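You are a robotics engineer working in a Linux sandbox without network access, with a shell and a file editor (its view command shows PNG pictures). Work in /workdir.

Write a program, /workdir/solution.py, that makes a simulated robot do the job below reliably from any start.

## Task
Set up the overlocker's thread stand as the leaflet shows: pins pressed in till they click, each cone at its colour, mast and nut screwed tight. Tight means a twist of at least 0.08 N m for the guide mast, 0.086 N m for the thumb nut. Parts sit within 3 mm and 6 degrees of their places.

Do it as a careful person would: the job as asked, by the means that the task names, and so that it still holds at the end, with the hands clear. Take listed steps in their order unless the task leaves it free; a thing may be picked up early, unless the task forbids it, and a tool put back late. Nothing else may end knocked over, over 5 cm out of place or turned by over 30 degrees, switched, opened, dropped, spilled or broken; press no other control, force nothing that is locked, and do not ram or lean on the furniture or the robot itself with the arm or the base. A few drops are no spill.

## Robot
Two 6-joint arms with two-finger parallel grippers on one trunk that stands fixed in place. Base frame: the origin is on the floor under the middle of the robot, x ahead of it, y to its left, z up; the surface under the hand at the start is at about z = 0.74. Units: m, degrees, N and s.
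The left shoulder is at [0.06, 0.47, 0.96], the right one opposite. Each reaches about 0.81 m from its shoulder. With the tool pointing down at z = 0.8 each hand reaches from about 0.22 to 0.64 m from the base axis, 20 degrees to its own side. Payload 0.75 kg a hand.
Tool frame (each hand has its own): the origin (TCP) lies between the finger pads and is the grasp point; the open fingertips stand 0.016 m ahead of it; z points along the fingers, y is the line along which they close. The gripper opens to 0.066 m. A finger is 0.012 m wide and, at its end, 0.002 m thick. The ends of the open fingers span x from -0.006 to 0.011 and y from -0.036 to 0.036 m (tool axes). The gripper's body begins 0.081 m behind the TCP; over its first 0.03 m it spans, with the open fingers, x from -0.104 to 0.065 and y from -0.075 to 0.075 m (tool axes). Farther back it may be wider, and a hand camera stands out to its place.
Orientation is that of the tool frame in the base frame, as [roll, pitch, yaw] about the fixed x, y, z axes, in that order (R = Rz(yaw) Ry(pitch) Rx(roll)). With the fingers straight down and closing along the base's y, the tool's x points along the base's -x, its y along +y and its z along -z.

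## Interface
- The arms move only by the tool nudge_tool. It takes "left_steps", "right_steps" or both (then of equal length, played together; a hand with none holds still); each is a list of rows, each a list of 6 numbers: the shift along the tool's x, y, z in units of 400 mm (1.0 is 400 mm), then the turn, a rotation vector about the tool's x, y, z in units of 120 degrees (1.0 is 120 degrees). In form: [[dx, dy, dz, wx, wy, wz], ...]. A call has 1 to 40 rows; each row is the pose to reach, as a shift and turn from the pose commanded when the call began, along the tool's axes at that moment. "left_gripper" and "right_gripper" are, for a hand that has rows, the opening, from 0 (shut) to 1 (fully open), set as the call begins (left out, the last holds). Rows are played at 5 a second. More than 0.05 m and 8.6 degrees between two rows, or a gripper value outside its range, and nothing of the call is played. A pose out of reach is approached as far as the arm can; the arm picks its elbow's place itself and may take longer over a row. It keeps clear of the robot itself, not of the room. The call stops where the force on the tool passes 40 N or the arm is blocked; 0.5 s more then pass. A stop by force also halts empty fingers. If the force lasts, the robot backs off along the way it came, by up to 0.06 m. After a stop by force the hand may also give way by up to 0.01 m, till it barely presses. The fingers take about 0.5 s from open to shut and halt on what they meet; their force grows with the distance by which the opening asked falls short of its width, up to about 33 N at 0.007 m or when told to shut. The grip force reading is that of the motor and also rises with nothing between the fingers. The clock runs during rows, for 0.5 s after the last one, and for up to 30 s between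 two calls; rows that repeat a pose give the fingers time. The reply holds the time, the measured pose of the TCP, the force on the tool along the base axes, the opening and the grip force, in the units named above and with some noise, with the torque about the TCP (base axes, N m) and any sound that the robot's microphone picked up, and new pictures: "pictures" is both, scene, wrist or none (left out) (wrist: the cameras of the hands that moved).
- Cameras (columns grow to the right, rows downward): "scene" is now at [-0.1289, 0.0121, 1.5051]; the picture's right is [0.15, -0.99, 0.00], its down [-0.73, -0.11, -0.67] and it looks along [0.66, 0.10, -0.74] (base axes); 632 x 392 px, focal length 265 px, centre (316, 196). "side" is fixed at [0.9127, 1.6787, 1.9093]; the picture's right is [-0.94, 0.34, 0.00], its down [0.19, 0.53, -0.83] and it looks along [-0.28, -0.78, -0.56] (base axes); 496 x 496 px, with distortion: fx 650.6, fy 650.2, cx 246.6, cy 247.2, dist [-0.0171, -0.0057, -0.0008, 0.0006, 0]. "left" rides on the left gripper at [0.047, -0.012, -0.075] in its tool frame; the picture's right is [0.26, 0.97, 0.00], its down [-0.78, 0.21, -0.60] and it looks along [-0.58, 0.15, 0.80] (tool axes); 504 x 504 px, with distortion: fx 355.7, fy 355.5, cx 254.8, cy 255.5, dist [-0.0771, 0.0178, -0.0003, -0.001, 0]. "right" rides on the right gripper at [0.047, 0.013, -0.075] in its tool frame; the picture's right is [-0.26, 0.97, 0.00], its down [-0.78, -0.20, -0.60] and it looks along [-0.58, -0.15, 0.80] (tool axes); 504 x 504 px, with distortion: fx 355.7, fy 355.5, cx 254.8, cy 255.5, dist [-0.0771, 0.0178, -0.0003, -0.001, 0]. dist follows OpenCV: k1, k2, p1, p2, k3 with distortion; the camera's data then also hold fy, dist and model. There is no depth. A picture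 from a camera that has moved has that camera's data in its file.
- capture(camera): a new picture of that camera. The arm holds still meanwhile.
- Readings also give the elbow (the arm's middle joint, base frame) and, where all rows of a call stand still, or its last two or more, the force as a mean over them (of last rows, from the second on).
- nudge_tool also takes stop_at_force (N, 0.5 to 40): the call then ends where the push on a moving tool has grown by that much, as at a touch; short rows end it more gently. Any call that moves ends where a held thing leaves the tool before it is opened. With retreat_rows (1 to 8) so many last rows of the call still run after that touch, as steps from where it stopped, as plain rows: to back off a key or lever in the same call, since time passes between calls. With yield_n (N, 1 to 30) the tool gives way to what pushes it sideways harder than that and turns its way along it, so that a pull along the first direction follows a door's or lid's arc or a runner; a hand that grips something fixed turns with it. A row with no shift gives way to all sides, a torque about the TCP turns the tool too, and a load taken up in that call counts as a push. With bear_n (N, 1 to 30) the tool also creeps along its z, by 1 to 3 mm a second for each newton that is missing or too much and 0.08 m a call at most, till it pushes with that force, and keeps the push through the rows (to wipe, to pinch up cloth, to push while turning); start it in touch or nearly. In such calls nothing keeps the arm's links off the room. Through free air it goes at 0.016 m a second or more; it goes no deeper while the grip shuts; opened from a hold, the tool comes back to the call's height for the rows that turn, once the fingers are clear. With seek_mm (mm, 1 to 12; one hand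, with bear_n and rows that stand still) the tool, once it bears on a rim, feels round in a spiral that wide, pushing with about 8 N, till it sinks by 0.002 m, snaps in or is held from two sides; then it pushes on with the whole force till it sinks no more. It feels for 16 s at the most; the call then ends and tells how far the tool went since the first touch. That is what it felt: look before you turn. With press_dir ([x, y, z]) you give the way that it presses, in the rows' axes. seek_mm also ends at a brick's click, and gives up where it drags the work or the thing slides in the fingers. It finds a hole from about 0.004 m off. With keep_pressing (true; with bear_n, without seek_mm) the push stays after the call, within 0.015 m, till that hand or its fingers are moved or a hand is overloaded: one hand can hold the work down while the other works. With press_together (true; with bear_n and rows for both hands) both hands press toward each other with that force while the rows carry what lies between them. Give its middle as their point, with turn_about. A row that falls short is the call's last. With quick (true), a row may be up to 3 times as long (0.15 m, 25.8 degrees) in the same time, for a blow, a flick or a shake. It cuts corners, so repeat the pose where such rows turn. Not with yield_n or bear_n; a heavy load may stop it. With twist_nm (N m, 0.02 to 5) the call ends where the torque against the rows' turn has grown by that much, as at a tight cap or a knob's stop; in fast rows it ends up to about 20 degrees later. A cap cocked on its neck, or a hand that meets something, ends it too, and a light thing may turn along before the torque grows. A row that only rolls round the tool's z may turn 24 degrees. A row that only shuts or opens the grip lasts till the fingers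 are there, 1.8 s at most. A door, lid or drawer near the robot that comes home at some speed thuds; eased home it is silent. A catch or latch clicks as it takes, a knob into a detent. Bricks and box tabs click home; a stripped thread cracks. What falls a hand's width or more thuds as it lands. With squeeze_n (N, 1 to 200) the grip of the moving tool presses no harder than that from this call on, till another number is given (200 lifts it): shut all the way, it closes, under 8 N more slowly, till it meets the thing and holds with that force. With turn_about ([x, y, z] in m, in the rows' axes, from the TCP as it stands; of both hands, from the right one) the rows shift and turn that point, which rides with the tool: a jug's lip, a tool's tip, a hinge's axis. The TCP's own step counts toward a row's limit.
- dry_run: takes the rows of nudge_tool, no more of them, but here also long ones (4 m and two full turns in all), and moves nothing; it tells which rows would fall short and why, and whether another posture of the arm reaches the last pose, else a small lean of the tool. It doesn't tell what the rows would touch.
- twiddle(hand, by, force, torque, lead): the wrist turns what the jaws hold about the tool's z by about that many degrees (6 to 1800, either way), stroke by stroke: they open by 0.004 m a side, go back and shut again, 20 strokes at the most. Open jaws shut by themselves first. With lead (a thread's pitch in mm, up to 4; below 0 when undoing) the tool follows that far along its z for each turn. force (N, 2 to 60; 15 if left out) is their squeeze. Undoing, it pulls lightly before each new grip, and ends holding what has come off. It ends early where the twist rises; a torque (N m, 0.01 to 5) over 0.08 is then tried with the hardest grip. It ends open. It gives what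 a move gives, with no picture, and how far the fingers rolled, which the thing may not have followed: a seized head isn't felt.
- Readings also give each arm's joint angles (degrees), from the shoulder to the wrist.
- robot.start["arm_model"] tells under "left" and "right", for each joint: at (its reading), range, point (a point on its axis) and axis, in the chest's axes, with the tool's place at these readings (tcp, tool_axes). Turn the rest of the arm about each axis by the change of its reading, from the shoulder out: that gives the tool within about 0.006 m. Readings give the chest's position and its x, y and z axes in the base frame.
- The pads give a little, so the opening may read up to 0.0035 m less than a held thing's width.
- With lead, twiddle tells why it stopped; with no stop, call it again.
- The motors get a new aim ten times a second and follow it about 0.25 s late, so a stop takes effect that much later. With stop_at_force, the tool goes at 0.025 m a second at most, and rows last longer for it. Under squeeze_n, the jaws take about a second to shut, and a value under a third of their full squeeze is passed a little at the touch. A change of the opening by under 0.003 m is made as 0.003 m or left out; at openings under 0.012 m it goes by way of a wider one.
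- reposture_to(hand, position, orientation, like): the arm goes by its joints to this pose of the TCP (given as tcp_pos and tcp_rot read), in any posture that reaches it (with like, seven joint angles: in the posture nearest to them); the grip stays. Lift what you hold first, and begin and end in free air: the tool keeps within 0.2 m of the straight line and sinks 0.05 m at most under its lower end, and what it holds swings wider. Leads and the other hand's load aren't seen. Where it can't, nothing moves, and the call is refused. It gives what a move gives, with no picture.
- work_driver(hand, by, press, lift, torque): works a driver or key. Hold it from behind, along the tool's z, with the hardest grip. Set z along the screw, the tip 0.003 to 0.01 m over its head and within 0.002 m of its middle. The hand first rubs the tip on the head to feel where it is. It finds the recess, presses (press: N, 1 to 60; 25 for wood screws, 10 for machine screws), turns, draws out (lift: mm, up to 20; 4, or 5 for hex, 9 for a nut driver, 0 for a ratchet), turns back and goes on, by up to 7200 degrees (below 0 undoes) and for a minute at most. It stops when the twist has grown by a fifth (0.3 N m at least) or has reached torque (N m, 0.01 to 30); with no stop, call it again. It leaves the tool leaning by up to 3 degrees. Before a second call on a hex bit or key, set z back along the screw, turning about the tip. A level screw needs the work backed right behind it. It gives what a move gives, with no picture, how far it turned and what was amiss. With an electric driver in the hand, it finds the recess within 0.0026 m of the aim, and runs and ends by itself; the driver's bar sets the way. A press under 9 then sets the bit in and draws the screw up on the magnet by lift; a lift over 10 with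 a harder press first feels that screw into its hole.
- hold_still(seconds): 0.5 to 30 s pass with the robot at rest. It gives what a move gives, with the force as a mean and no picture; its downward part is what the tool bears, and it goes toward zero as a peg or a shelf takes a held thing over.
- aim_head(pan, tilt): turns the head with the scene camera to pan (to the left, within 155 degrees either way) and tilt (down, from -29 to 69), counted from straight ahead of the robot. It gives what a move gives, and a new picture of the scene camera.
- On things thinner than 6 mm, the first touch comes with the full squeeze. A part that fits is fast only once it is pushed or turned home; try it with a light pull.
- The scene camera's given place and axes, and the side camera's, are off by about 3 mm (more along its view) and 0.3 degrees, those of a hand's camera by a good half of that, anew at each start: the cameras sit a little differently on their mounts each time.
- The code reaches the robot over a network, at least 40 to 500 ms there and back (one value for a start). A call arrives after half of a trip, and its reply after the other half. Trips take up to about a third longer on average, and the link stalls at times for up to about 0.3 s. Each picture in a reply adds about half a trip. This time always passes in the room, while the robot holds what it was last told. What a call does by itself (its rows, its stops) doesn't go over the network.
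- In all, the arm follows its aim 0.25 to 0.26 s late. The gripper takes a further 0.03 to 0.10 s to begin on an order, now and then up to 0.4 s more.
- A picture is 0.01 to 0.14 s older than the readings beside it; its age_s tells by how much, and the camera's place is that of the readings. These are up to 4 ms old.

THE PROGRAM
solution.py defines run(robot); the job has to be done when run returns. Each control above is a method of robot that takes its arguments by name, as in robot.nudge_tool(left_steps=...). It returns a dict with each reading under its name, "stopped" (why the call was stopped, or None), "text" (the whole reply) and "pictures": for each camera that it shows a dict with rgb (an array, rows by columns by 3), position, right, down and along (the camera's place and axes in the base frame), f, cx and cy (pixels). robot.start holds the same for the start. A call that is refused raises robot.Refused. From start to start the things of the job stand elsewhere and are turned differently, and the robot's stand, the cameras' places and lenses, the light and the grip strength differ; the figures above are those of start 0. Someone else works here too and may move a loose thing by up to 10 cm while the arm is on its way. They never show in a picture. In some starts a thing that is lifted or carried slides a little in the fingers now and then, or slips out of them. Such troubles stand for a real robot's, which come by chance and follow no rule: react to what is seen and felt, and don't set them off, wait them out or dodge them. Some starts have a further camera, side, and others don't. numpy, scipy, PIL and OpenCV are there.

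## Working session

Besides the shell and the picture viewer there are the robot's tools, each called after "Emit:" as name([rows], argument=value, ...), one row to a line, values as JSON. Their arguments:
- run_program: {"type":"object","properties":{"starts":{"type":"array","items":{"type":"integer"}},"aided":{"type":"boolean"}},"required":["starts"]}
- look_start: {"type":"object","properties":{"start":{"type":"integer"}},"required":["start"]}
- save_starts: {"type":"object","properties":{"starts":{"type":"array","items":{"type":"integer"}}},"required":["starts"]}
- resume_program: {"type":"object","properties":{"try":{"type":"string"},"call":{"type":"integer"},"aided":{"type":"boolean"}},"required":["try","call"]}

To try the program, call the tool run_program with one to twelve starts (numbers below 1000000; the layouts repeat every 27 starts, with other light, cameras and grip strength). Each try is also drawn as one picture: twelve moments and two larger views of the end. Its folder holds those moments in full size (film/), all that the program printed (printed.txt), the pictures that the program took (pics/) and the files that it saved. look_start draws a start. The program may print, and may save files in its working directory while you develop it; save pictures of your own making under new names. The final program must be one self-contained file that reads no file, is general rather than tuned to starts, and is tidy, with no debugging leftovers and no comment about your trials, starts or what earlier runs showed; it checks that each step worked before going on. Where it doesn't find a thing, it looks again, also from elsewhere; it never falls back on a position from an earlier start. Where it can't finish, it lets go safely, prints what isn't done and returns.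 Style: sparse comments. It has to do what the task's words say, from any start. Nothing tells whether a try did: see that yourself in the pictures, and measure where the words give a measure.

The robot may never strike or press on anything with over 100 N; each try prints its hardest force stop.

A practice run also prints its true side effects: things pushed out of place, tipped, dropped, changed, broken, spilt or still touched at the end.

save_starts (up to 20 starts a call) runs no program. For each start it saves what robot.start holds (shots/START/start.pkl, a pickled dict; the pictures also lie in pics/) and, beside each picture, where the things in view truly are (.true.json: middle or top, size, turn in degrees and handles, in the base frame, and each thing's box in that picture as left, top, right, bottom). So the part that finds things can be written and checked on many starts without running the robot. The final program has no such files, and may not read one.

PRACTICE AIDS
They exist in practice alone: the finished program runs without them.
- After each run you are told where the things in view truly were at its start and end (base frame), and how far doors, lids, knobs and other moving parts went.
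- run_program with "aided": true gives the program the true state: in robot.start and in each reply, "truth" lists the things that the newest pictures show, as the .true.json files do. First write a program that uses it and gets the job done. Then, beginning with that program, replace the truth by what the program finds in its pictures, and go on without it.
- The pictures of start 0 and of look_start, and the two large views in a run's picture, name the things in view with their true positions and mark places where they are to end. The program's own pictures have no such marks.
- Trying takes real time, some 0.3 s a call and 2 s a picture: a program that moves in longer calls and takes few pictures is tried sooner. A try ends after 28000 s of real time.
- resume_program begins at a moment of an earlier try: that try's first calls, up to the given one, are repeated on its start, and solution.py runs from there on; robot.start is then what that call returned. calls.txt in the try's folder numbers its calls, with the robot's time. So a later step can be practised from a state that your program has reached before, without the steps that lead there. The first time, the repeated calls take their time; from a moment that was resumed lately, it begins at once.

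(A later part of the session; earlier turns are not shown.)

```bash
cd /workdir && cat src/e_find.py src/f_plan.py
```

```text
# ---------------------------------------------------------------- finding

X, Y, Z, ROLL, PITCH, YAW = np.eye(6)
ON_TABLE = np.array([0.01, 0.01, 0.001, 0.003, 0.003, 0.1])
RACK_FLOOR, RACK_TOP = 0.006, 0.028


def level_map(views, kind, height):
    """A map's mean over the views on a level above the table, and how many views show each cell."""
    total = count = 0
    for view in views:
        pixels = view.project(GRID + UP * (TABLE + height))
        free = view.sample("free", pixels) * np.minimum(1, 0.6 / norm(GRID + UP * TABLE - view.pose.p)) ** 2
        total, count = total + view.sample(kind, pixels) * free, count + free
    return (total / (count + 0.3)).astype(np.float32), count


def peaks(score, n, apart):
    score, found = score.copy(), []
    for _ in range(n):
        i = np.unravel_index(np.argmax(score), score.shape)
        found.append((score[i], GRID[i]))
        score[norm(GRID - GRID[i]) < apart] = -np.inf
    return found


def match(level, inside, around, reach, yaws=(0,)):
    """How well each cell is the origin of a shape that is set off from its surroundings, and the yaw of that."""
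    cells = np.stack(np.meshgrid(*[np.arange(-int(reach / CELL), int(reach / CELL) + 1) * CELL] * 2, 0, indexing="ij"), -1)[:, :, 0]
    scores = []
    for yaw in yaws:
        x, y, _ = np.moveaxis(cells @ rz(yaw), -1, 0)
        a, b = inside(x, y), around(x, y)
        scores.append(cv2.filter2D(level, -1, (a / a.sum() - b / b.sum()).astype(np.float32), borderType=cv2.BORDER_CONSTANT))
    return np.max(scores, 0), np.array(yaws)[np.argmax(scores, 0)]


def cell_of(point):
    return tuple(np.clip(np.round((np.array(point) - GRID[0, 0])[..., :2] / CELL).astype(int), 0, np.array(GRID.shape[:2]) - 1).T)


def shown(view, points):
    return view.sample("free", view.project(points)) > 0.9


def hidden(eye, points, balls):
    """Which of the points the balls hide from the eye."""
    ways, to = unit(points - eye), balls[:, :3] - eye
    along = ways @ to.T
    off = (to ** 2).sum(1) - along ** 2
    return ((off < (balls[:, 3] + 0.002) ** 2) & (along > 0) & (along < norm(points - eye)[:, None] - 0.008)).any(1)


def share_of(views, colour, points):
    """How much of the points has the colour, over the views that show them."""
    seen = [view.sample(colour, view.project(points))[shown(view, points)] for view in views]
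    return np.concatenate(seen).sum() / (sum(map(len, seen)) + 1e-6)


def fit_base_freely(view, guess):
    """The base's pose in all six directions, as an uncalibrated camera sees it."""
    spread = np.r_[[0.03] * 3, [0.06] * 3]
    rough = Fit(base_rim, [view], guess, spread, (20, 12, 8))
    return Fit(base_model, [view], rough.pose, spread, (8, 5, 3, 2.5))


def base_guesses(views):
    def out(x, y):
        return np.maximum(abs(x) - 0.15, abs(y) - 0.06)
    score, yaws = match(level_map(views, "plastic", BASE_TOP)[0], lambda x, y: out(x, y) < -0.005,
                        lambda x, y: abs(out(x, y) - 0.015) < 0.01, 0.19, np.arange(0, 180, 6) * RAD)
    return [flat(*p[:2], yaws[cell_of(p)] + half) for s, p in peaks(score, 2, 0.1) if s > 0.2 for half in (0, np.pi)]


def sight_base(view, guess=None):
    """A good fit of the bare base in one view, or None."""
    for pose in [guess] if guess else base_guesses([view]):
        if shown(view, pose(BASE_EDGES[:, :3])).mean() > 0.5:
            fit = fit_base_freely(view, pose)
            labels = [share_of([view], c, fit.pose([hole - Y[:3] * 0.038])) for c, hole in zip(COLOURS, HOLES)]
            if fit.count > 110 and fit.share > 0.8 and sum(labels) > 1.5:
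                return fit
    return None


def calibrate(arms, sightings, base):
    """Fits both arms' errors and the base's pose to sightings (view, base in the camera, information)."""
    prior = 1 / np.r_[CAL_SPREAD, CAL_SPREAD, 0.05, 0.05, 0.3] ** 2
    floor = np.diag(np.r_[[0.0002] * 3, [0.04 * RAD] * 3] ** 2)
    for round_ in range(8):
        H, g = np.diag(prior), -prior * np.r_[arms[0].cal, arms[1].cal, 0, 0, 0]
        for view, relative, info in sightings:
            view.update()
            seen = view.pose @ relative
            Jc = view.arm.camera_jacobian(view.q)
            Jc[:3] += cross(Jc[3:].T, seen.p - view.pose.p).T
            J = np.zeros((6, len(prior)))
            k = 18 * arms.index(view.arm)
            J[:, k:k + 18] = Jc
            J[[0, 1, 5], [36, 37, 38]] = -1
            miss = seen.to(base)
            W = np.linalg.inv((0.3 ** 2 * np.linalg.inv(info + np.eye(6)) + floor) * max(1, norm(relative.p) / 0.5) ** 4)
            W /= 1 + (miss @ W @ miss / 24 if round_ > 2 else 0)
            H += J.T @ W @ J
            g += J.T @ W @ miss
        d = np.linalg.solve(H, g)
        arms[0].cal, arms[1].cal = arms[0].cal + d[:18], arms[1].cal + d[18:36]
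        base = base.moved(np.r_[d[36:38], 0], UP * d[38])
    return base


def locate(part, views, reach, model=None):
    """Fits a part that stands on the table or in the rack, starting from where it was thought to be."""
    views = [view for view in views if shown(view, part.balls()[:, :3]).mean() > 0.25]
    if not views:
        return None
    views = sorted(views, key=lambda view: norm(view.pose.p - part.pose.p))[:5]
    step = max(reach / 12, norm(views[0].pose.p - part.pose.p) / 250)
    spread, pose = ON_TABLE, part.pose
    racked = part.kind in ("pin", "mast")
    model = model or (part.above(RACK_TOP - RACK_FLOOR + 0.002) if racked else part.model)
    pose = search(model, views, pose, lattice((X, reach, step), (Y, reach, step)))[0]
    if racked:
        lean = step / PROFILES[part.kind][-1][0]
        pose = search(model, views, pose, lattice((ROLL + Y * 0.02, 6 * lean, lean), (PITCH - X * 0.02, 6 * lean, lean),
                                                  (X, 2 * step, step), (Y, 2 * step, step)))[0]
        spread = np.array([0.003, 0.003, 0.001, 0.04, 0.04, 0.1])
    if part.kind == "guide":
        pose = search(model, views, pose, lattice((X, 2 * step, step), (Y, 2 * step, step), (Z, 0.014, 0.0035), (YAW, 0.06, 0.02)))[0]
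        spread = np.array([0.01, 0.01, 0.01, 0.15, 0.1, 0.1])
    return Fit(model, views, pose, spread, (6, 4, 2.5) if part.kind == "guide" else (3, 2.5))


def rod_map(views, radius, heights):
    """Where an upright rod's two sides show."""
    total = count = 0
    cells = GRID.astype(np.float32)
    for view in views:
        side = unit(cross(cells - view.pose.p, UP)) * radius
        for height in heights:
            points = cells + UP * (TABLE + height)
            pixels = view.project(points)
            t, wide = unit(view.project(points + UP * 0.002) - pixels), view.project(points + side) - pixels
            across = np.stack([t[..., 1] ** 2 - t[..., 0] ** 2, -2 * t[..., 0] * t[..., 1]], -1)
            weight = view.sample("free", pixels) * np.minimum(1, 0.5 / norm(points - view.pose.p)) ** 2
            total = total + weight * np.minimum(*[(view.sample("grain", pixels + k * wide) * across).sum(-1) for k in (1, -1)])
            count = count + weight
    return total / (count + len(heights))


def candidates(views, kind, colour, n):
    """The likeliest places of a kind of part, as (score, pose)."""
    if kind == "guide":
        def out(x, y):
            return np.minimum(np.maximum(abs(x) - 0.125, abs(y - BAR) - 0.008), np.maximum(abs(x) - 0.008, abs(y + 0.02) - 0.032))
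        score, yaws = match(level_map(views, "plastic", 0.018)[0], lambda x, y: out(x, y) < 0,
                            lambda x, y: abs(out(x, y) - 0.016) < 0.008, 0.17, np.arange(0, 360, 5) * RAD)
        return [(s, flat(*p[:2], yaws[cell_of(p)], TABLE + 0.006)) for s, p in peaks(score, n, 0.04)]
    if kind in ("pin", "mast"):
        score = rod_map(views, 0.004, (0.04, 0.06, 0.08)) if kind == "pin" else rod_map(views, 0.0062, (0.08, 0.13, 0.18))
        return [(s, flat(*p[:2], 0, TABLE + RACK_FLOOR)) for s, p in peaks(score, n, 0.024)]
    height, inner, outer = {"cone": (0.05, 0.022, 0.045), "holder": (0.012, 0.02, 0.04), "nut": (0.012, 0.012, 0.024)}[kind]
    score, _ = match(level_map(views, colour or kind, height)[0], lambda x, y: np.hypot(x, y) < inner,
                     lambda x, y: abs(np.hypot(x, y) - outer) < 0.005, outer + 0.006)
    return [(s, flat(*p[:2])) for s, p in peaks(score, n, 2 * inner)]


# ---------------------------------------------------------------- planning

FINGER_PLANES = np.unique(ConvexHull(FINGER).equations.round(6), axis=0)
BODY_CORNERS = np.array([[box[i, 0], box[j, 1], box[k, 2]] for box in BODY for i, j, k in np.ndindex(2, 2, 2)])
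HAND_BALLS = np.array([(0, y, -0.086, 0.03) for y in np.linspace(-0.06, 0.06, 5)] + [(0.04, 0, -0.083, 0.036)]
                      + [(x, 0, -0.116, 0.036) for x in (-0.09, -0.05)] + [(0, 0, z, 0.042) for z in (-0.13, -0.17, -0.21)])
FINGER_BALLS = np.array([(0.004, 0.002, 0.008, 0.009), (0.002, 0.006, -0.01, 0.016), (0, 0.014, -0.04, 0.03)])


FINGER_POINTS = np.vstack([FINGER[:-4] + (FINGER[4:] - FINGER[:-4]) * k for k in (0, 0.33, 0.67, 1)])
# The robot keeps its hands off its own platform, whose upper front edge runs along y through this x and z.
PLATFORM = np.array([0.18, 0.836])


def off_platform(arm, q, opening):
    points = np.vstack([BODY_CORNERS, *[(FINGER_POINTS + [0, opening / 2, 0]) * [1, side, 1] for side in (1, -1)]])
    return (arm.chain(q)[0](points)[:, ::2] - PLATFORM).max(1).min()


def arm_balls(arm):
    tool, (_, _, elbow, wrist, _, _) = arm.pose(), arm.chain(arm.q)[1]
    fingers = [(FINGER_BALLS + [0, arm.opening / 2, 0, 0]) * [1, side, 1, 1] for side in (1, -1)]
    links = np.vstack([np.linspace(wrist, elbow, 8), np.linspace(elbow, arm.shoulder, 6)])
    return np.vstack([placed(tool, np.vstack([HAND_BALLS, *fingers])), np.c_[links, np.full(len(links), 0.05)]])


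def strain(q):
    """The cost of a posture: near full stretch, a straight wrist and the joints' ends, the arm obeys badly."""
    margin = np.minimum(q - JOINT_LOW, JOINT_HIGH - q)[[0, 1, 3, 4, 5]]
    short = np.r_[(62 * RAD - q[2]) / (10 * RAD), (30 * RAD - q[4]) / (8 * RAD), (10 * RAD - margin) / (5 * RAD), q[2] / (8 * RAD) - 17]
    return (np.maximum(short, 0) ** 2).sum() + (q[3] / (60 * RAD)) ** 2 + (q[5] / (200 * RAD)) ** 2


class Space:
    """The room an arm has: balls to keep clear of, and balls that only its fingers may touch."""

    def __init__(self, arm, balls, touch=np.zeros((0, 4))):
        self.arm, self.balls = arm, np.vstack([balls, touch])
        self.firm = np.arange(len(self.balls)) < len(balls)

    def gap(self, q, opening, load=None):
        """The least distance of the hand, the forearm or a load's balls from the table or anything on it."""
        tool = self.arm.pose(q)
        tips = tool.p[2] + (FINGER[:, ::2] @ tool.R[2, ::2]).min() - abs(tool.R[2, 1]) * (opening / 2 + 0.004)
        gaps = [self.apart(q, opening), tool(BODY_CORNERS)[:, 2].min() - TABLE, 3 * (tips - TABLE),
                3 * off_platform(self.arm, q, opening)]
        if load is not None:
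            load = placed(tool, load[::len(load) // 40 + 1])
            near = self.balls[self.firm & (norm(self.balls[:, :3] - load[:, :3].mean(0)) < 0.18 + self.balls[:, 3])]
            gaps += [(norm(load[:, None, :3] - near[:, :3]) - load[:, 3:] - near[:, 3]).min(initial=1), (load[:, 2] - load[:, 3]).min() - TABLE]
        return min(gaps)

    def apart(self, q, opening):
        """The least distance of the hand or the forearm from the balls; the fingers' counts double."""
        tool, (elbow, wrist) = self.arm.pose(q), self.arm.chain(q)[1][2:4]
        points, radii = self.balls[:, :3], self.balls[:, 3]
        along = np.clip((points - wrist) @ (elbow - wrist) / FOREARM ** 2, 0, 1)
        gaps = [(norm(points - wrist - along[:, None] * (elbow - wrist)) - radii).min() - 0.042]
        p = (points - tool.p) @ tool.R
        near = norm(p + Z[:3] * 0.08) < 0.23 + radii
        if near.any():
            p, r = p[near], radii[near]
            outside = np.maximum(np.abs(p[:, None] - BODY.mean(1)) - (BODY[:, 1] - BODY[:, 0]) / 2, 0)
            p[:, 1] = np.abs(p[:, 1]) - opening / 2
            finger = (p @ FINGER_PLANES[:, :3].T + FINGER_PLANES[:, 3]).max(1) - r
            gaps += [(norm(outside).min(1) - r).min(), 2 * finger[self.firm[near]].min(initial=1)]
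        return min(gaps)

    def cost(self, poses, opening, near=None):
        """How awkward it is to take these poses one after another; infinite if it can't be done."""
        joints = []
        for pose in poses:
            joints.append(near := self.arm.solve(pose, near))
            if near is None:
                return np.inf
        gap = min(self.gap(q, opening) for q in joints)
        return max(map(strain, joints)) + (max(0.025 - gap, 0) / 0.008) ** 2 if gap > 0.004 else np.inf

    def route(self, goal, opening, load=None):
        """A joint path to the goal pose that keeps clear. With a load the hand keeps its tilt on the way."""
        arm, rng = self.arm, np.random.default_rng(0)
        ends = [arm.q, arm.solve(goal)]
        if ends[1] is None or self.gap(ends[1], opening, load) < 0:
            raise Trouble("a place is out of reach")
        margins = [min(0.8 * g, g - 0.002) for g in (self.gap(q, opening, load) for q in ends)]

        def far(a, b):
            return np.abs(a - b) @ [0.4, 0.4, 0.3, 0.15, 0.15, 0.08]

        def leg(a, b):
            path = arm.sweep(b, a) if load is None else arm.line(arm.pose(b), 0.025, a)
            if path is None or far(path[-1], b) > 0.001:
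                return None
            for q in rng.permutation([q for u, v in zip([a] + path, path) for q in ((u + v) / 2, v)]):
                need = min(0.03, *(margin + 0.08 * far(q, end) for margin, end in zip(margins, ends)))
                if q[2] > max(145 * RAD, ends[0][2], ends[1][2]) or self.gap(q, opening, load) < need:
                    return None
            return path

        def shortened(vias):
            for k in range(len(vias) - 1, 0, -1):
                if path := leg(vias[0], vias[k]):
                    return path + shortened(vias[k:])
            return []

        if path := leg(*ends):
            return path
        trees = [[ends[:1]], [ends[1:]]]
        for k in range(3000):
            side = int(len(trees[0]) > len(trees[1])) if k % 3 else k % 2
            vias = trees[side][int(len(trees[side]) * rng.uniform() ** 2)]
            pose = arm.pose(vias[-1])
            back = unit((arm.shoulder - pose.p) * [1, 1, 0]) * 0.02 + UP * 0.04 - pose.axis * 0.02
            q = arm.solve(pose.moved((back + rng.normal(0, 0.04, 3)) * rng.uniform(0.4, 2), UP * rng.normal(0, min(k / 100, 0.5))))
            if q is not None and strain(q) < max(6, strain(vias[-1])) and leg(vias[-1], q):
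                trees[side].append(vias + [q])
                for rest in sorted(trees[1 - side], key=lambda rest: far(rest[-1], q) + 0.1 * len(rest))[:3]:
                    chain = (vias + [q] + rest[::-1])[::1 - 2 * side]
                    if leg(q, rest[-1]) and (path := shortened(chain)) and far(path[-1], ends[1]) < 0.001:
                        return path
        raise Trouble("there is no clear way")

    def viewpoint(self, points, distance, opening, screens, other=None, pitch=45 * RAD):
        """A tool pose whose camera sees the points past the screens, if possible across the line from another eye."""
        arm, point, options = self.arm, points.mean(0), []
        for heading in arm.heading(point) + np.arange(-90, 91, 15) * RAD:
            for tilt in np.arange(-15, 46, 10) * RAD:
                for far in (1, 1.3, 1.7):
                    pose = arm.aimed(point, heading, tilt, distance * far)
                    q = arm.solve(pose)
                    if q is not None:
                        sight = unit(point - pose(arm.mount.p))
                        cost = 0.3 * strain(q) + 3 * (far - 1) + ((np.arcsin(-sight[2]) - pitch) / (20 * RAD)) ** 2 + 0.5 * np.abs(q - arm.q).max()
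                        options.append((cost + (0 if other is None else 8 * (sight @ unit(point - other)) ** 2), q, pose))
        best = np.inf, None
        for cost, q, pose in sorted(options, key=first):
            if cost < best[0] and self.gap(q, opening) > 0.03:
                cost += 12 * hidden(pose(arm.mount.p), points, screens).mean()
                best = min(best, (cost, pose), key=first)
        return best[1]


# For each kind: height of the grip, width there, opening before, squeeze, best tilt, lift off its place, way down to its seat.
Handling = namedtuple("Handling", "height width opening squeeze tilt lift drop")
HANDLING = {
    "mast": Handling(0.135, 0.0124, 0.036, 200, 45, 0.04, 0.014),
    "pin": Handling(0.074, 0.008, 0.024, 200, 35, 0.04, 0.014),
    "holder": Handling(0.021, 0.038, 0.058, 15, 15, 0.03, 0.076),
    "cone": Handling(0.076, 0.045, 0.066, 14, 25, 0.03, 0.073),
    "guide": Handling(0.008, 0.014, 0.034, 200, 0, 0.04, 0.024),
    "nut": Handling(0.012, 0.03, 0.05, 15, 0, 0.03, 0.012),
}
HEADINGS = np.arange(-180, 180, 12) * RAD
APPROACH = 0.045


def grips(kind):
    """Ways to hold a part, as (cost, tool pose in the part's axes)."""
    how = HANDLING[kind]
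    spots = [(UP * how.height, 0.0, 0)]
    if kind == "guide":
        spots = [((0, -0.035, how.height), h * RAD, 0) for h in (90, -90)]
        spots += [((x, BAR, how.height), h * RAD, 2) for x in (-0.021, 0.021) for h in (0, 180)]
    return [(extra + ((tilt - how.tilt) / 20) ** 2, Pose(point, tool_axes(heading, tilt * RAD)) @ Pose(-PAD))
            for point, heading, extra in spots for tilt in range(-35, 56, 5 if kind == "guide" else 10)]


def best_turn(space, kind, grip, pose, rise):
    """The cheapest tool pose for a grip on a part at the pose, which the hand also rises from."""
    best = np.inf, None
    for heading in (0,) if kind == "guide" else HEADINGS:
        tool = pose @ Pose(R=rz(heading)) @ grip
        poses = [tool, tool.moved(-tool.axis * APPROACH), tool.moved(UP * rise)]
        best = min(best, (space.cost(poses, HANDLING[kind].opening), tool), key=first)
    return best
```

```bash
cd /workdir && cat src/g_hands.py src/h_room.py
```

```text
# ---------------------------------------------------------------- moving

class Hands:
    """Plays motions and keeps the arms' state up to date."""

    def __init__(self, robot):
        self.robot = robot
        self.left, self.right = self.arms = [Arm(name, robot.start) for name in ("left", "right")]
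        self.reply, self.snaps, self.parts = robot.start, 0, []

    def other(self, arm):
        return self.left if arm is self.right else self.right

    def take(self, reply):
        self.reply = reply
        self.snaps += "snap" in reply["text"]
        for arm in self.arms:
            arm.read(reply)
            if arm.held:
                arm.held.pose = arm.pose() @ arm.hold

    def send(self, poses, **options):
        """Plays rows to the given commanded poses. Returns whether the call was stopped or fell short."""
        self.take(self.robot.nudge_tool(**{arm.name + "_steps": arm.steps(p) for arm, p in poses.items()}, **options))
        stopped = bool(self.reply["stopped"]) or "out of reach" in self.reply["text"]
        for arm, p in poses.items():
            arm.aim = p[-1]
            if stopped:
                arm.lose_aim()
        if "left the tool" in self.reply["text"] and any(arm.held for arm in poses):
            self.take(self.robot.hold_still(seconds=1.5))
        for arm in self.arms:
            if arm.held and arm.opening < 0.45 * HANDLING[arm.held.kind].width:
                part, arm.held = arm.held, None
                self.parts.remove(part)
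                raise Trouble(f"the {part} has slipped out of the fingers")
        return stopped

    def play(self, commands, **options):
        """Sends joint commands, a list for each arm. Returns whether it stopped early."""
        poses = {arm: arm.rows(c) for arm, c in commands.items()}
        n = max(map(len, poses.values()))
        poses = {arm: p + p[-1:] * (n - len(p)) for arm, p in poses.items()}
        return any(self.send({arm: p[k:k + 40] for arm, p in poses.items()}, **options) for k in range(0, n, 40))

    def follow(self, paths, learn=True, rest=3, **options):
        """Runs joint paths with sag and friction allowed for."""
        led = {arm: arm.lead(path) for arm, path in paths.items()}
        stopped = self.play({arm: c + c[-1:] * rest for arm, (c, _) in led.items()}, **options)
        if learn and not stopped:
            for arm, path in paths.items():
                arm.learn(path[-1], led[arm][1])
        return stopped

    def shift(self, arm, by, rows=2):
        """Moves the commanded pose without turning it."""
        if self.send({arm: [arm.aim.moved(by)] * rows}):
            raise Trouble("the hand was stopped")

    def creep(self, arm, point, goal, way, beyond=0.0):
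        """Leads a point of the tool along a way to the goal, in short steps that each undo the drift of the last.

        It then goes on for the distance beyond without steering. Returns how far the point is past the goal."""
        waist, led = -arm.side * arm.way[0], (arm.pose()(point) - goal) @ way
        while True:
            miss = goal - arm.pose()(point)
            ahead = miss @ way
            note("      creep", miss * 1e3, round(led * 1e3, 1))  #D
            if ahead + beyond < 0.0007 or led > beyond + 0.0025:
                return -ahead
            step = min(ahead + beyond + 0.0003, 0.002)
            by, drift = way * step, miss - way * ahead
            if ahead > 0.0007 or not beyond:
                by += 0.6 * drift
                across = rz(arm.heading(goal))[:, 1]
                if by @ across * waist < -0.0002:
                    waist = -waist
                    by += across * waist * 0.0015
            self.shift(arm, by * min(1, 0.02 / norm(by)))
            led = step + (-ahead if ahead > 0.003 else led)

    def grip(self, arm, width, wait=4, **options):
        self.send({arm: [arm.aim] * wait}, **{arm.name + "_gripper": min(width / OPEN, 1.0)}, **options)

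    def look(self, arm):
        return View(self.robot.capture(camera=arm.name)["pictures"][arm.name], arm)

    def regain_aim(self, arm, q):
        """Goes to the joint angles by an absolute command, so that the commanded pose is known again."""
        pose = arm.chain(q)[0]
        self.take(self.robot.reposture_to(hand=arm.name, position=pose.p.tolist(), like=np.insert(q / RAD, 2, 0).tolist(),
                                          orientation=Rotation.from_matrix(pose.R).as_euler("xyz", degrees=True).tolist()))
        arm.aim, arm.unsure = pose, False
        arm.bias[0] = 0


# ---------------------------------------------------------------- knowing the table

SURVEY = np.array([[-19, -40, 115, 2, 86, -101], [-10, -39, 105, 1, 99, -99], [-6, -7, 97, 6, 108, -30],
                   [34, 9, 70, 15, 110, 19], [47, 13, 74, -13, 86, 62], [66, -23, 94, -7, 80, 114]]) * RAD
HOME = np.array([10, -35, 110, 0, 90, 0]) * RAD
KIT = [("mast", None, 1), ("pin", None, 4), ("holder", None, 4), *[("cone", c, 1) for c in COLOURS], ("guide", None, 1), ("nut", None, 1)]
STANDING = ("holder", "cone", "nut")
RADIUS = {kind: max(r for _, r in profile) for kind, profile in PROFILES.items()}


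def depth_in(mask):
    return cv2.distanceTransform(mask.astype(np.uint8), cv2.DIST_L2, 5) * CELL


def off_base(pose, points):
    """Distance of points from the outline of the base at the pose."""
    return norm(np.maximum(np.abs(pose.inv()(points)[..., :2]) - [0.15, 0.06], 0))


class Room(Hands):
    """Knows where everything is, and moves the hands among it."""

    def __init__(self, robot):
        super().__init__(robot)
        self.base = None
        self.fixed, self.clear = np.array([[0, 0, 0, 0.01]]), None
        self.rng = np.random.default_rng(1)

    def free_arms(self):
        return [arm for arm in self.arms if arm.held is None]

    def loose(self, kind=None, colour=None):
        return [p for p in self.parts if p.seat is None and kind in (None, p.kind) and colour in (None, p.colour)]

    def seated(self, kind):
        return {p.slot: p for p in self.parts if p.seat is not None and p.kind == kind}

    def set_base(self, pose):
        self.base.pose = pose
        for part in self.parts:
            if part.seat is not None:
                part.pose = pose @ part.seat

    def balls(self, *without):
        return np.vstack([self.fixed] + [p.balls() for p in [self.base, *self.parts] if p is not None and p not in without])

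    def space(self, arm, touch=(), without=(), alone=False):
        balls = self.balls(arm.held, *touch, *without)
        if not alone:
            balls = np.vstack([balls, arm_balls(self.other(arm))])
        return Space(arm, balls, np.vstack([np.zeros((0, 4))] + [p.balls() for p in touch]))

    def move(self, arm, goal, opening=None, touch=()):
        """Goes round everything to a tool pose."""
        load = None if arm.held is None else arm.held.balls(arm.hold)
        path = self.space(arm, touch).route(goal, max(arm.opening, opening or 0), load)
        if self.follow({arm: path}, **({} if opening is None else {arm.name + "_gripper": opening / OPEN})):
            raise Trouble("the arm was stopped on its way")

    def go_home(self, arm):
        if arm.held is None and np.abs(arm.q - HOME).max() > 5 * RAD:
            self.move(arm, arm.pose(HOME))

    def line(self, arm, goal, step=0.012, **options):
        path = arm.line(goal, step)
        if path is None:
            raise Trouble("a place is out of reach")
        return self.follow({arm: path}, **options)

    def look_from(self, postures):
        """Pictures from postures high over the table, each arm on its own side."""
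        views = []
        for joints in zip(*postures.values()):
            paths = {arm: self.space(arm, alone=True).route(arm.pose(q), arm.opening) if self.base else arm.sweep(q)
                     for arm, q in zip(postures, joints)}
            if self.follow(paths):
                raise Trouble("the arm was stopped on its way")
            views += [self.look(arm) for arm in postures]
        return views

    def postures_over(self, arm, point, n):
        """High postures that look at the point, as unlike each other as calibration wants them."""
        options = []
        for _ in range(3000):
            x, y, heading, tilt, distance, roll = self.rng.uniform([-0.03, -0.03, -0.7, -0.2, 0.3, -1.6], [0.03, 0.03, 0.7, 0.95, 0.55, 1.6])
            pose = arm.aimed(point + [x, y, 0.02], arm.heading(point) + heading, tilt, distance, roll)
            q, hand = arm.solve(pose), pose(HAND_BALLS[:, :3])
            if q is not None and strain(q) < 6 and abs(q[5]) < 2.2 and 1.03 < pose.p[2] < 1.16 and hand[:, 2].min() > 1.05 \
                    and min(pose.p[1] * arm.side, (hand[:, 1] * arm.side).min()) > 0.07:
                options.append((q, arm.camera_jacobian(q) / np.repeat([0.0005, 0.0015], 3)[:, None]))
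            if len(options) > 120:
                break
        doubt, chosen = np.diag(CAL_SPREAD ** 2), []
        for _ in range(n if options else 0):
            q, J = max(options, key=lambda option: np.linalg.slogdet(np.eye(6) + option[1] @ doubt @ option[1].T)[1])
            doubt = np.linalg.inv(np.linalg.inv(doubt) + J.T @ J)
            chosen.append(q)
        return sorted(chosen, key=lambda q: abs(q[5] - arm.q[5])) or [HOME] * n

    def rise(self):
        for arm in sorted(self.free_arms(), key=lambda arm: -arm.pose().p[2]):
            self.go_home(arm)
            if arm.opening < OPEN - 0.002:
                self.grip(arm, OPEN, 1)

    def sight(self, views):
        """Calibrates the arms on the base. Returns its pose, and how often the less lucky hand has seen it."""
        pose, fits = None, []
        for _ in range(2):
            fits = [(view, pose and sight_base(view, pose) or sight_base(view)) for view in views]
            fits = [(view, fit) for view, fit in fits if fit]
            if fits:
                pose = calibrate(self.arms, [(view, view.pose.inv() @ fit.pose, fit.info) for view, fit in fits],
                                 pose or flat(*fits[0][1].pose.p[:2], fits[0][1].pose.yaw))
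                for view in views:
                    view.update()
        note("sight", "".join(v.arm.name[0] for v, _ in fits), pose and (pose.p * 1e3, pose.yaw / RAD))  #D
        return pose, min(sum(view.arm is arm for view, _ in fits) for arm in self.arms)

    def first_look(self):
        for arm in self.arms:
            self.regain_aim(arm, SURVEY[0])
        views = [self.look(arm) for arm in self.arms] + self.look_from({arm: SURVEY[1:] for arm in self.arms})
        for arm in self.arms:
            arm.wood = np.median(np.vstack([tint_of(table_tones(view)) for view in views if view.arm is arm]), 0)
        pose = self.sight(views)[0]
        for _ in range(4):
            point = pose.p if pose else np.r_[self.rng.uniform([0.35, -0.12], [0.55, 0.12]), TABLE]
            views += self.look_from({arm: self.postures_over(arm, point, 4) for arm in self.arms})
            pose, count = self.sight(views)
            if count >= 4:
                self.base = Part("base", pose)
                self.take_stock(views)
                return self.map_table(views)
        raise Trouble("the base is not to be seen")

    def unhidden(self, part):
        """The part's model without the edges that other things hide."""
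        balls = placed(part.pose.inv(), self.balls(part, *[arm.held for arm in self.arms]))

        def model(eye):
            kind, edges = part.model(eye)
            return kind, edges[~hidden(eye, edges[:, :3], balls)]
        return model

    def find_base(self, views=()):
        """Finds the base again, with all that is on it. Returns the views."""
        self.rise()
        views = list(views)
        for n in (1 if views else 2, 2, 3):
            views += self.look_from({arm: self.postures_over(arm, self.base.pose.p, n) for arm in self.free_arms()})
            near = sorted(views, key=lambda view: -shown(view, self.base.pose(BASE_RIM[:, :3])).mean() + norm(view.pose.p - self.base.pose.p))[:4]
            guesses = [self.base.pose] + [g for g in base_guesses(views) if abs(wrap(g.yaw - self.base.pose.yaw)) < np.pi / 2]
            model, spread = self.unhidden(self.base), np.array([0.03, 0.03, 0, 0, 0, 0.2])
            fit = max((Fit(model, near, guess, spread, (16, 8, 4, 2.5)) for guess in guesses), key=lambda fit: fit.count)
            note("  base found", fit.count, round(fit.share, 2), self.base.pose.to(fit.pose)[[0, 1, 5]] * [1e3, 1e3, 1 / RAD])  #D
            if fit.count > 80 and fit.share > 0.4:
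                self.set_base(fit.pose)
                return views
        raise Trouble("the base is not to be seen")

    def look_round(self):
        """Finds everything anew."""
        self.rise()
        self.take_stock(self.find_base(self.look_from({arm: SURVEY for arm in self.free_arms()})))

    def take_stock(self, views):
        self.parts = [p for p in self.parts if p.seat is not None or any(p is arm.held for arm in self.arms)]
        for kind, colour, n in KIT:
            found = []
            for score, pose in candidates(views, kind, colour, n + 4):
                part = Part(kind, pose, colour)
                fit = locate(part, views, 0.008)
                if fit and score + fit.share > (1.4 if kind == "guide" else 0.9):
                    part.pose = fit.pose
                    found.append((score + fit.share, part))
            for _, part in sorted(found, key=lambda f: -f[0]):
                alike = [p for p in self.parts if p.kind == kind or kind == "pin" and p.kind == "mast"]
                if sum((p.kind, p.colour) == (kind, colour) for p in self.parts) < n \
                        and all(norm((p.pose.p - part.pose.p)[:2]) > 0.025 for p in alike):
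                    self.parts.append(part)
        note("stock", [(str(p), (p.pose.p[:2] * 1e3).round().tolist()) for p in self.loose()])  #D

    def map_table(self, views):
        """Works out where the table is clear, and what else stands on it."""
        taken, wooden = off_base(self.base.pose, GRID) < 0.028, np.zeros(GRID.shape[:2], bool)
        for part in self.loose():
            away = norm((GRID - part.pose.p)[..., :2])
            if part.kind in STANDING:
                taken |= away < RADIUS[part.kind] + (0.03 if part.kind == "cone" else 0.02)
            else:
                wooden |= away < (0.22 if part.kind == "guide" else 0.06)
        table = cv2.medianBlur((taken | (level_map(views, "wood", 0)[0] > 0.2)).astype(np.uint8), 5) > 0
        self.clear = table & (taken | ~wooden | (cv2.blur(level_map(views, "busy", 0.006)[0], (2, 2)) < 0.3))
        beyond = cv2.morphologyEx((~table & (GRID[..., 0] > 0.5) & (abs(GRID[..., 1]) < 0.55)).astype(np.uint8), cv2.MORPH_OPEN, np.ones((9, 9)))
        depth, cells = depth_in(beyond)[::5, ::8], GRID[::5, ::8]
        near = (depth > 0.008) & (depth < 0.12)
        fixed = [np.c_[cells[near] + (TABLE + 3 * (depth[near, None] - 0.014)) * UP, np.full(near.sum(), 0.022)]]
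        for part in self.loose("mast") + self.loose("pin"):
            ring = circle(part.pose.p * [1, 1, 0] + UP * (TABLE + 0.014), 0.022, 8)[:, :3]
            fixed.append(np.c_[ring, np.full(8, 0.014)])
            self.clear &= norm((GRID - part.pose.p)[..., :2]) > 0.03
        self.fixed = np.vstack(fixed)

    def base_in_place(self, view):
        fit = Fit(base_model, [view], self.base.pose, np.array([0.003, 0.003, 0.001, 0.002, 0.002, 0.02]), (8, 4, 2.5))
        note("  base", fit.count, round(fit.share, 2), self.base.pose.to(fit.pose) * 1e3)  #D
        return fit.count > 12 and fit.share > 0.4

    def spots(self, part, yaw, keep_off=False):
        """Points of the table with room for a part, and how much room is left round it there."""
        free = self.clear & (off_base(self.base.pose, GRID) > 0) & np.logical_not(keep_off)
        for other in self.loose():
            if other is not part and other.kind in STANDING:
                free &= norm((GRID - other.pose.p)[..., :2]) > RADIUS[other.kind]
        depth, points = depth_in(np.pad(free, 1))[1:-1, 1:-1], GRID[::3, ::3][free[::3, ::3]] + UP * TABLE
        room = np.min([depth[cell_of(points + ball[:3])] - ball[3] for ball in part.balls(Pose(R=rz(yaw))) if ball[2] < 0.01], 0)
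        return points[room > 0.01], room[room > 0.01]

    def plan_shift(self):
        """The best pull of the base toward easy reach: the poses on the way, and the parts that stand there."""
        depth, standing = depth_in(np.pad(self.clear, 1))[1:-1, 1:-1], [p for p in self.loose() if p.kind in STANDING]
        places, radii = np.array([p.pose.p for p in standing]), np.array([RADIUS[p.kind] for p in standing])
        best = remoteness(self.base.pose, self.arms), [], []
        for shift in lattice((X, 0.26, 0.008), (Y, 0.2, 0.008))[:, :3]:
            effort = min(pull_cost(arm, self.base.pose(STUD), shift) for arm in self.arms)
            poses = dragged(self.base.pose, shift) if effort < best[0] else [self.base.pose]
            cost = 0.5 + remoteness(poses[-1], self.arms) + 8 * norm(shift) + 0.5 * effort
            if cost < best[0]:
                margin = 0.006 + 0.05 * norm(shift)
                room = min(depth[cell_of(pose(BASE_RIM[:, :3]))].min() for pose in poses[2:] or poses)
                gaps = np.min([off_base(pose, places) for pose in poses[2:] or poses], 0) - radii
                cost += (gaps < margin).sum() * 0.7 + (max(margin - room, 0) / 0.006) ** 2 + (np.inf if room == 0 else 0)
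                best = min(best, (cost, poses, [p for p, gap in zip(standing, gaps) if gap < margin]), key=first)
        return best[1:]


def pull_cost(arm, stud, shift):
    """An arm can only draw the base in, more or less toward its shoulder."""
    slant = np.arccos(-0.999 * unit(shift) @ rz(arm.heading(stud + shift))[:, 0]) / RAD
    return (slant / 45) ** 4 if slant < 66 and norm((stud - arm.shoulder)[:2]) < 0.715 else np.inf


def dragged(pose, shift, steps=8):
    """The poses that the base passes through when it is pulled by its stud."""
    poses, stud = [], STUD * [1, 1, 0]
    for _ in range(steps):
        arm = pose.R @ stud
        R = rz(cross(arm, shift / steps)[2] / 0.023) @ pose.R
        poses.append(pose := Pose(pose(stud) + shift / steps - R @ stud, R))
    return poses


def remoteness(pose, arms):
    """The cost of the base's place: the left arm has to reach the holes, and either arm the stud from above."""
    stud, holes = pose(STUD)[:2], pose(HOLES)[:, :2]
    left, right = (arm.shoulder[:2] for arm in arms)
    behind = (unit(holes - stud) * unit(holes - left)).sum(1) > 0.7
    over = [(min(norm(stud - left), norm(stud - right)) - 0.485) / 0.018, (norm(stud - left) - 0.57) / 0.03,
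            ((norm(holes - left) + 0.02 * behind).max() - 0.65) / 0.02]
    return (np.maximum(over, 0) ** 2).sum()
```

```bash
cd /workdir && cat src/i_handle.py
```

```text
# ---------------------------------------------------------------- picking and placing

class Handler(Room):
    """Picks parts up and sets them down."""

    def choose(self, part, target, arms=None):
        """The cheapest way to take a part to a target pose: cost, arm and grip."""
        how, best = HANDLING[part.kind], (np.inf, None, None)
        for arm in arms or self.arms:
            here, there = self.space(arm, touch=[part], alone=True), self.space(arm, without=[part], alone=True)
            for cost, grip in sorted(grips(part.kind), key=first):
                if cost < best[0]:
                    extra, tool = best_turn(here, part.kind, grip, part.pose, how.lift)
                    if target and cost + extra < best[0]:
                        extra += best_turn(there, part.kind, grip, target, how.drop + 0.02)[0]
                    if cost + extra < best[0]:
                        best = cost + extra, arm, part.pose.inv() @ tool
        return best

    def post(self, arm, points, other=None, opening=OPEN, without=(), pitch=45 * RAD):
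        """Takes a hand to where its camera sees the points well. Returns whether there is such a place."""
        screens = np.vstack([self.balls(*without), arm_balls(self.other(arm))])
        pose = self.space(arm).viewpoint(points, 0.19, opening, screens, other, pitch)
        if pose:
            self.move(arm, pose, opening)
        return bool(pose)

    def post_watcher(self, arm, point, without):
        """Lets the other hand watch a point that the arm works at. Returns that hand, or None."""
        beside = [p for p in self.parts if norm((p.pose.p - point)[:2]) < 0.012]
        points, watcher = point + np.outer([-0.005, 0.005, 0.015], UP), self.other(arm)
        return watcher if self.post(watcher, points, arm.camera().p, OPEN, without + beside, 30 * RAD) else None

    def pick(self, arm, part, grip):
        how, views = HANDLING[part.kind], []
        ready = grip.moved(-grip.axis * APPROACH)
        self.go_home(self.other(arm))
        if part.kind in ("mast", "pin", "guide"):
            points = part.pose(np.linspace(grip(PAD), grip(PAD) - UP * min(0.04, how.height), 3))
            if self.post(arm, points, (part.pose @ ready)(arm.mount.p), OPEN, [part], 35 * RAD):
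                views.append(self.look(arm))
        self.move(arm, part.pose @ ready, how.opening)
        views.append(self.look(arm))
        fit = locate(part, views, 0.01)
        note("pick", part, arm.name, "tilt", round(np.arccos(-grip.axis[2] * 0.99999) / RAD), fit and (fit.count, round(fit.share, 2), part.pose.to(fit.pose)[:3] * 1e3, against(self, part, fit.pose)))  #D
        keep(self, "pick", part, views, fit)  #D
        if not fit or fit.share < 0.45:
            raise Trouble(f"the {part} is not where it was")
        part.pose = fit.pose
        tool = part.pose @ grip
        self.close_in(arm, tool)
        self.grip(arm, 0, 7, squeeze_n=how.squeeze)
        note("  gripped", arm.opening, self.reply[arm.name + "_grasp_force"], (arm.pose()(PAD) - tool(PAD)) * 1e3)  #D
        if abs(arm.opening + 0.001 - how.width) > 0.004:
            self.release(arm, how.opening)
            raise Trouble(f"the {part} is not in the fingers")
        arm.held, arm.hold = part, arm.pose().inv() @ part.pose
        arm.hold.p[1] -= arm.hold(grip(PAD))[1]
        part.seat = None
        self.line(arm, arm.pose().moved(part.pose.axis * how.lift), 0.008)

    def close_in(self, arm, tool, point=PAD):
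        for back in (0.022, 0.009):
            self.line(arm, tool.moved(-tool.axis * back), 0.008)
        self.creep(arm, point, tool(point), tool.axis)

    def release(self, arm, opening):
        arm.held = None
        self.grip(arm, opening, 3)
        tool = arm.pose()
        self.line(arm, tool.moved(-tool.axis * APPROACH))

    def look_both(self, arm, watcher, anchor):
        """Views of the working hand and the watching one, each shifted so that it sees the anchor in its known place."""
        views = [self.look(a) for a in (arm, watcher) if a]
        model = anchor.above(0.1) if anchor.kind == "mast" else anchor.model
        for view in views:
            fit = Fit(model, [view], anchor.pose, np.r_[[0.0015] * 3, [0.001] * 3], (6, 3, 2.5))
            note("    anchor", view.arm.name, fit.count, round(fit.share, 2), (fit.pose.p - anchor.pose.p) * 1e3)  #D
            if fit.count > 15:
                view.pose = anchor.pose @ fit.pose.inv() @ view.pose
        return views

    def measure_hold(self, arm, views):
        """Finds how the held part lies in the fingers: it may have slid, or swung about their closing line."""
        part, tool = arm.held, arm.pose()
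        pivot = tool.R[:, 1]
        swing, along = np.r_[cross(pivot, part.pose.p - tool(PAD)), pivot], np.r_[unit(cross(pivot, UP)), 0, 0, 0]
        step = 0.001 / max(HANDLING[part.kind].height, 0.04)
        changes = lattice((swing, 8 * step, step), (along, 0.003, 0.001), (Z, 0.008, 0.002), (np.r_[pivot, 0, 0, 0], 0.002, 0.001))
        fit = Fit(part.model, views, search(part.model, views, part.pose, changes)[0], np.r_[[0.003] * 3, [0.05] * 3], (4, 3, 2.5))
        note("  held", fit.count, round(fit.share, 2), part.pose.to(fit.pose)[:3] * 1e3, part.pose.to(fit.pose)[3:] / RAD, against(self, part, fit.pose))  #D
        keep(self, "held", part, views, fit)  #D
        if fit.share > 0.35:
            part.pose, arm.hold = fit.pose, tool.inv() @ fit.pose
        return fit

    def measure_lean(self, arm, pin, views):
        """A pin has some play in its hole. The hand steps aside to see it past the holder."""
        views, tool, space = [view.without(arm.held.balls()[:, :3], 0.005) for view in views], arm.pose(), self.space(arm)
        sides = [tool.moved(tool.R @ [-0.012, y, 0] * [1, 1, 0] + UP * 0.005) for y in (-0.045, 0.045)]
        cost, side = min([(space.cost([side], arm.opening) + max(0.01 - space.gap(arm.solve(side), arm.opening, arm.held.balls(arm.hold)), 0) * 1e3, side)
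                          for side in sides if arm.solve(side) is not None], key=first, default=(np.inf, None))
        if cost < np.inf:
            self.line(arm, side)
            views.append(self.look_both(arm, None, self.base)[0].without(arm.held.balls()[:, :3], 0.005))
            self.line(arm, tool)
        model, leans = pin.above(0.016), lattice((ROLL, 0.05, 0.008), (PITCH, 0.05, 0.008))
        upright = Pose(pin.pose.p, self.base.pose.R)
        fit = Fit(model, views, search(model, views, upright, leans)[0], np.r_[[0.0003] * 3, [0.03] * 3], (3, 2.5))
        note("  lean", round(cost, 1), fit.count, round(fit.share, 2), fit.doubt[3:5] / RAD, upright.to(fit.pose)[3:5] / RAD, against(self, pin, fit.pose))  #D
        keep(self, "lean", pin, views, fit)  #D
        return fit.pose if fit.count > 12 else upright

    def bring(self, arm, target, height):
        """Carries the held part to a height over the target, and returns the target turned to suit the hand."""
        kind = arm.held.kind
        cost, tool = best_turn(self.space(arm, alone=True), kind, arm.hold.inv(), target, height)
        if cost == np.inf:
            raise Trouble(f"the {arm.held} can't be brought to its place")
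        self.move(arm, tool.moved(UP * height))
        return tool @ arm.hold

    def thread(self, arm, seat, anchor, pin=None):
        """Lowers the held part into or over its place, far enough to be guided by it. Returns the seat's pose."""
        part, how = arm.held, HANDLING[arm.held.kind]
        target = self.bring(arm, self.base.pose @ seat, how.drop + 0.022)
        entry = target.moved(UP * how.drop)
        watcher = self.post_watcher(arm, entry.p, [part, anchor])

        def over(height):
            self.line(arm, entry.moved(UP * height) @ arm.hold.inv(), 0.008)

        for attempt in range(8):
            views = self.look_both(arm, watcher, anchor)
            self.measure_hold(arm, views)
            if part.pose.lean > 4 * RAD:
                over(0.022)
                continue
            if pin:
                entry.p = self.measure_lean(arm, pin, views)(UP * 0.09)
            over(0.01)
            self.measure_hold(arm, self.look_both(arm, watcher, anchor))
            if part.pose.lean < 2.5 * RAD:
                offset = np.r_[self.rng.normal(0, 0.0003 * (attempt // 2), 2), 0]
                depth = self.creep(arm, arm.hold.p, entry.p + offset, -UP, 0.004)
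                note("  try", attempt, (part.pose.p - entry.p) * 1e3, arm.force)  #D
                if depth > 0.0027:
                    return target
            self.line(arm, arm.pose().moved(UP * (entry.p[2] + 0.022 - part.pose.p[2])), 0.008)
        raise Trouble(f"the {part} won't go into its place")

    def lower(self, arm, target, short):
        """Lowers the held part until it is a little short of the target."""
        tool = arm.pose()
        self.line(arm, tool.moved(target.p + UP * short - arm.held.pose.p), 0.006, learn=False)
        note("  down", (arm.held.pose.p - target.p) * 1e3, arm.force)  #D

    def plan_aside(self, part, target, keep_off=False):
        """The best free spot on the table from which a part can be taken to the target: cost, arm, grip and spot."""
        home, best = part.pose, (np.inf, None, None, None)
        for yaw in target.yaw + np.array([0, -0.8, 0.8]) if part.kind == "guide" else [home.yaw]:
            points, room = self.spots(part, yaw, keep_off)
            rough = (np.maximum(0.04 - room, 0) / 0.012) ** 2
            for place in home.p, target.p:
                shoulder = min((arm.shoulder for arm in self.arms), key=lambda shoulder: norm(shoulder - place))
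                rough += (np.maximum(abs(norm((points - shoulder)[:, :2]) - 0.44) - 0.1, 0) / 0.06) ** 2
            for _ in range(20):
                if rough.min(initial=np.inf) < best[0]:
                    k = np.argmin(rough)
                    spot = Pose(points[k], rz(yaw))
                    cost, arm, grip = self.choose(part, spot)
                    part.pose = spot
                    cost += 0.5 * rough[k] + self.choose(part, target)[0]
                    part.pose, best = home, min(best, (cost, arm, grip, spot), key=first)
                    rough[norm(points - spot.p) < 0.04] = np.inf
        return best

    def set_aside(self, part, cost, arm, grip, spot):
        note("aside", part, round(cost, 1), arm and arm.name, spot and spot.p)  #D
        if cost == np.inf:
            raise Trouble(f"there is no free spot for the {part}")
        self.pick(arm, part, grip)
        self.put_down(arm, spot)

    def put_down(self, arm, spot):
        part = arm.held
        spot = self.bring(arm, spot, 0.025)
        self.measure_hold(arm, [self.look(arm)])
        self.line(arm, spot.moved(UP * 0.008) @ arm.hold.inv(), 0.008)
        self.creep(arm, arm.hold.p, spot.p + UP * 0.001, -UP)
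        self.release(arm, HANDLING[part.kind].opening)
        part.pose = flat(*part.pose.p[:2], part.pose.yaw)

    def drag(self, goal):
        """Pulls the base by its stud toward a point, if possible along the line on which the fingers close."""
        start, best = self.base.pose(STUD + UP * 0.008), (np.inf, None, None, None)
        shift = (goal - start) * [1, 1, 0]
        for arm in self.arms:
            space = self.space(arm, touch=[self.base], alone=True)
            for share, skew, tilt in product((1, 0.6, 0.3), range(-90, 91, 15), range(-30, 51, 5)):
                tool = Pose(start, tool_axes(arm.heading(start) + skew * RAD, tilt * RAD)) @ Pose(-PAD)
                cost = pull_cost(arm, start, shift * share) + (tilt / 35) ** 2 - 3 * (tool.R[:, 1] @ unit(shift)) ** 2 + 15 - 12 * share
                if cost < best[0]:
                    poses = [tool.moved(-tool.axis * APPROACH)] + [tool.moved(shift * share * k) for k in np.linspace(0, 1.05, 5)]
                    best = min(best, (cost + space.cost(poses, 0.03), arm, tool, shift * share), key=first)
        cost, arm, tool, shift = best
        note("drag", round(cost, 1), arm and arm.name, shift, tool and round(np.arccos(-tool.axis[2] * 0.9999) / RAD))  #D
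        if cost == np.inf:
            raise Trouble("the base's stud is out of reach")
        self.go_home(self.other(arm))
        self.move(arm, tool.moved(-tool.axis * APPROACH), 0.03)
        if not self.base_in_place(self.look(arm)):
            raise Trouble("the base is not where it was")
        self.close_in(arm, tool)
        self.grip(arm, 0, 6, squeeze_n=200)
        tool = arm.pose()
        self.haul(arm, shift)
        self.set_base(dragged(self.base.pose, (arm.pose().p - tool.p) * [1, 1, 0])[-1])
        self.relax(arm)
        self.release(arm, 0.03)

    def haul(self, arm, shift):
        """Draws the hand in steadily, with the soft waist led ahead as far as keeps the hand on its line."""
        tool, way, q = arm.pose(), unit(shift), arm.q
        across, n = cross(way, UP), int(norm(shift) / 0.009) + 1
        lead = -4.2 * RAD * arm.side * (way @ rz(arm.heading(tool.p))[:, 1])
        for shares in np.linspace(0, 1, 8 * n + 1)[1:].reshape(n, 8):
            path = [arm.solve(tool.moved((shift + 0.005 * way) * share - 0.004 * UP), q) for share in shares]
            if any(q is None for q in path) or self.play({arm: [q - arm.lag(q, 0) + lead * np.eye(6)[0] for q in path]}):
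                break
            q, off = path[-1], (arm.pose().p - tool.p) @ across
            note("    haul", round((arm.pose().p - tool.p) @ way * 1e3), round(off * 1e3), round(lead / RAD, 1), arm.force, arm.opening)  #D
            if abs(off) > 0.015 or arm.opening < 0.003:
                break
            lead = np.clip(lead + 1.2 * arm.side * off, -4.6 * RAD, 4.6 * RAD)

    def relax(self, arm):
        self.play({arm: [arm.q - arm.lag(arm.q, 0)] * 2})
```

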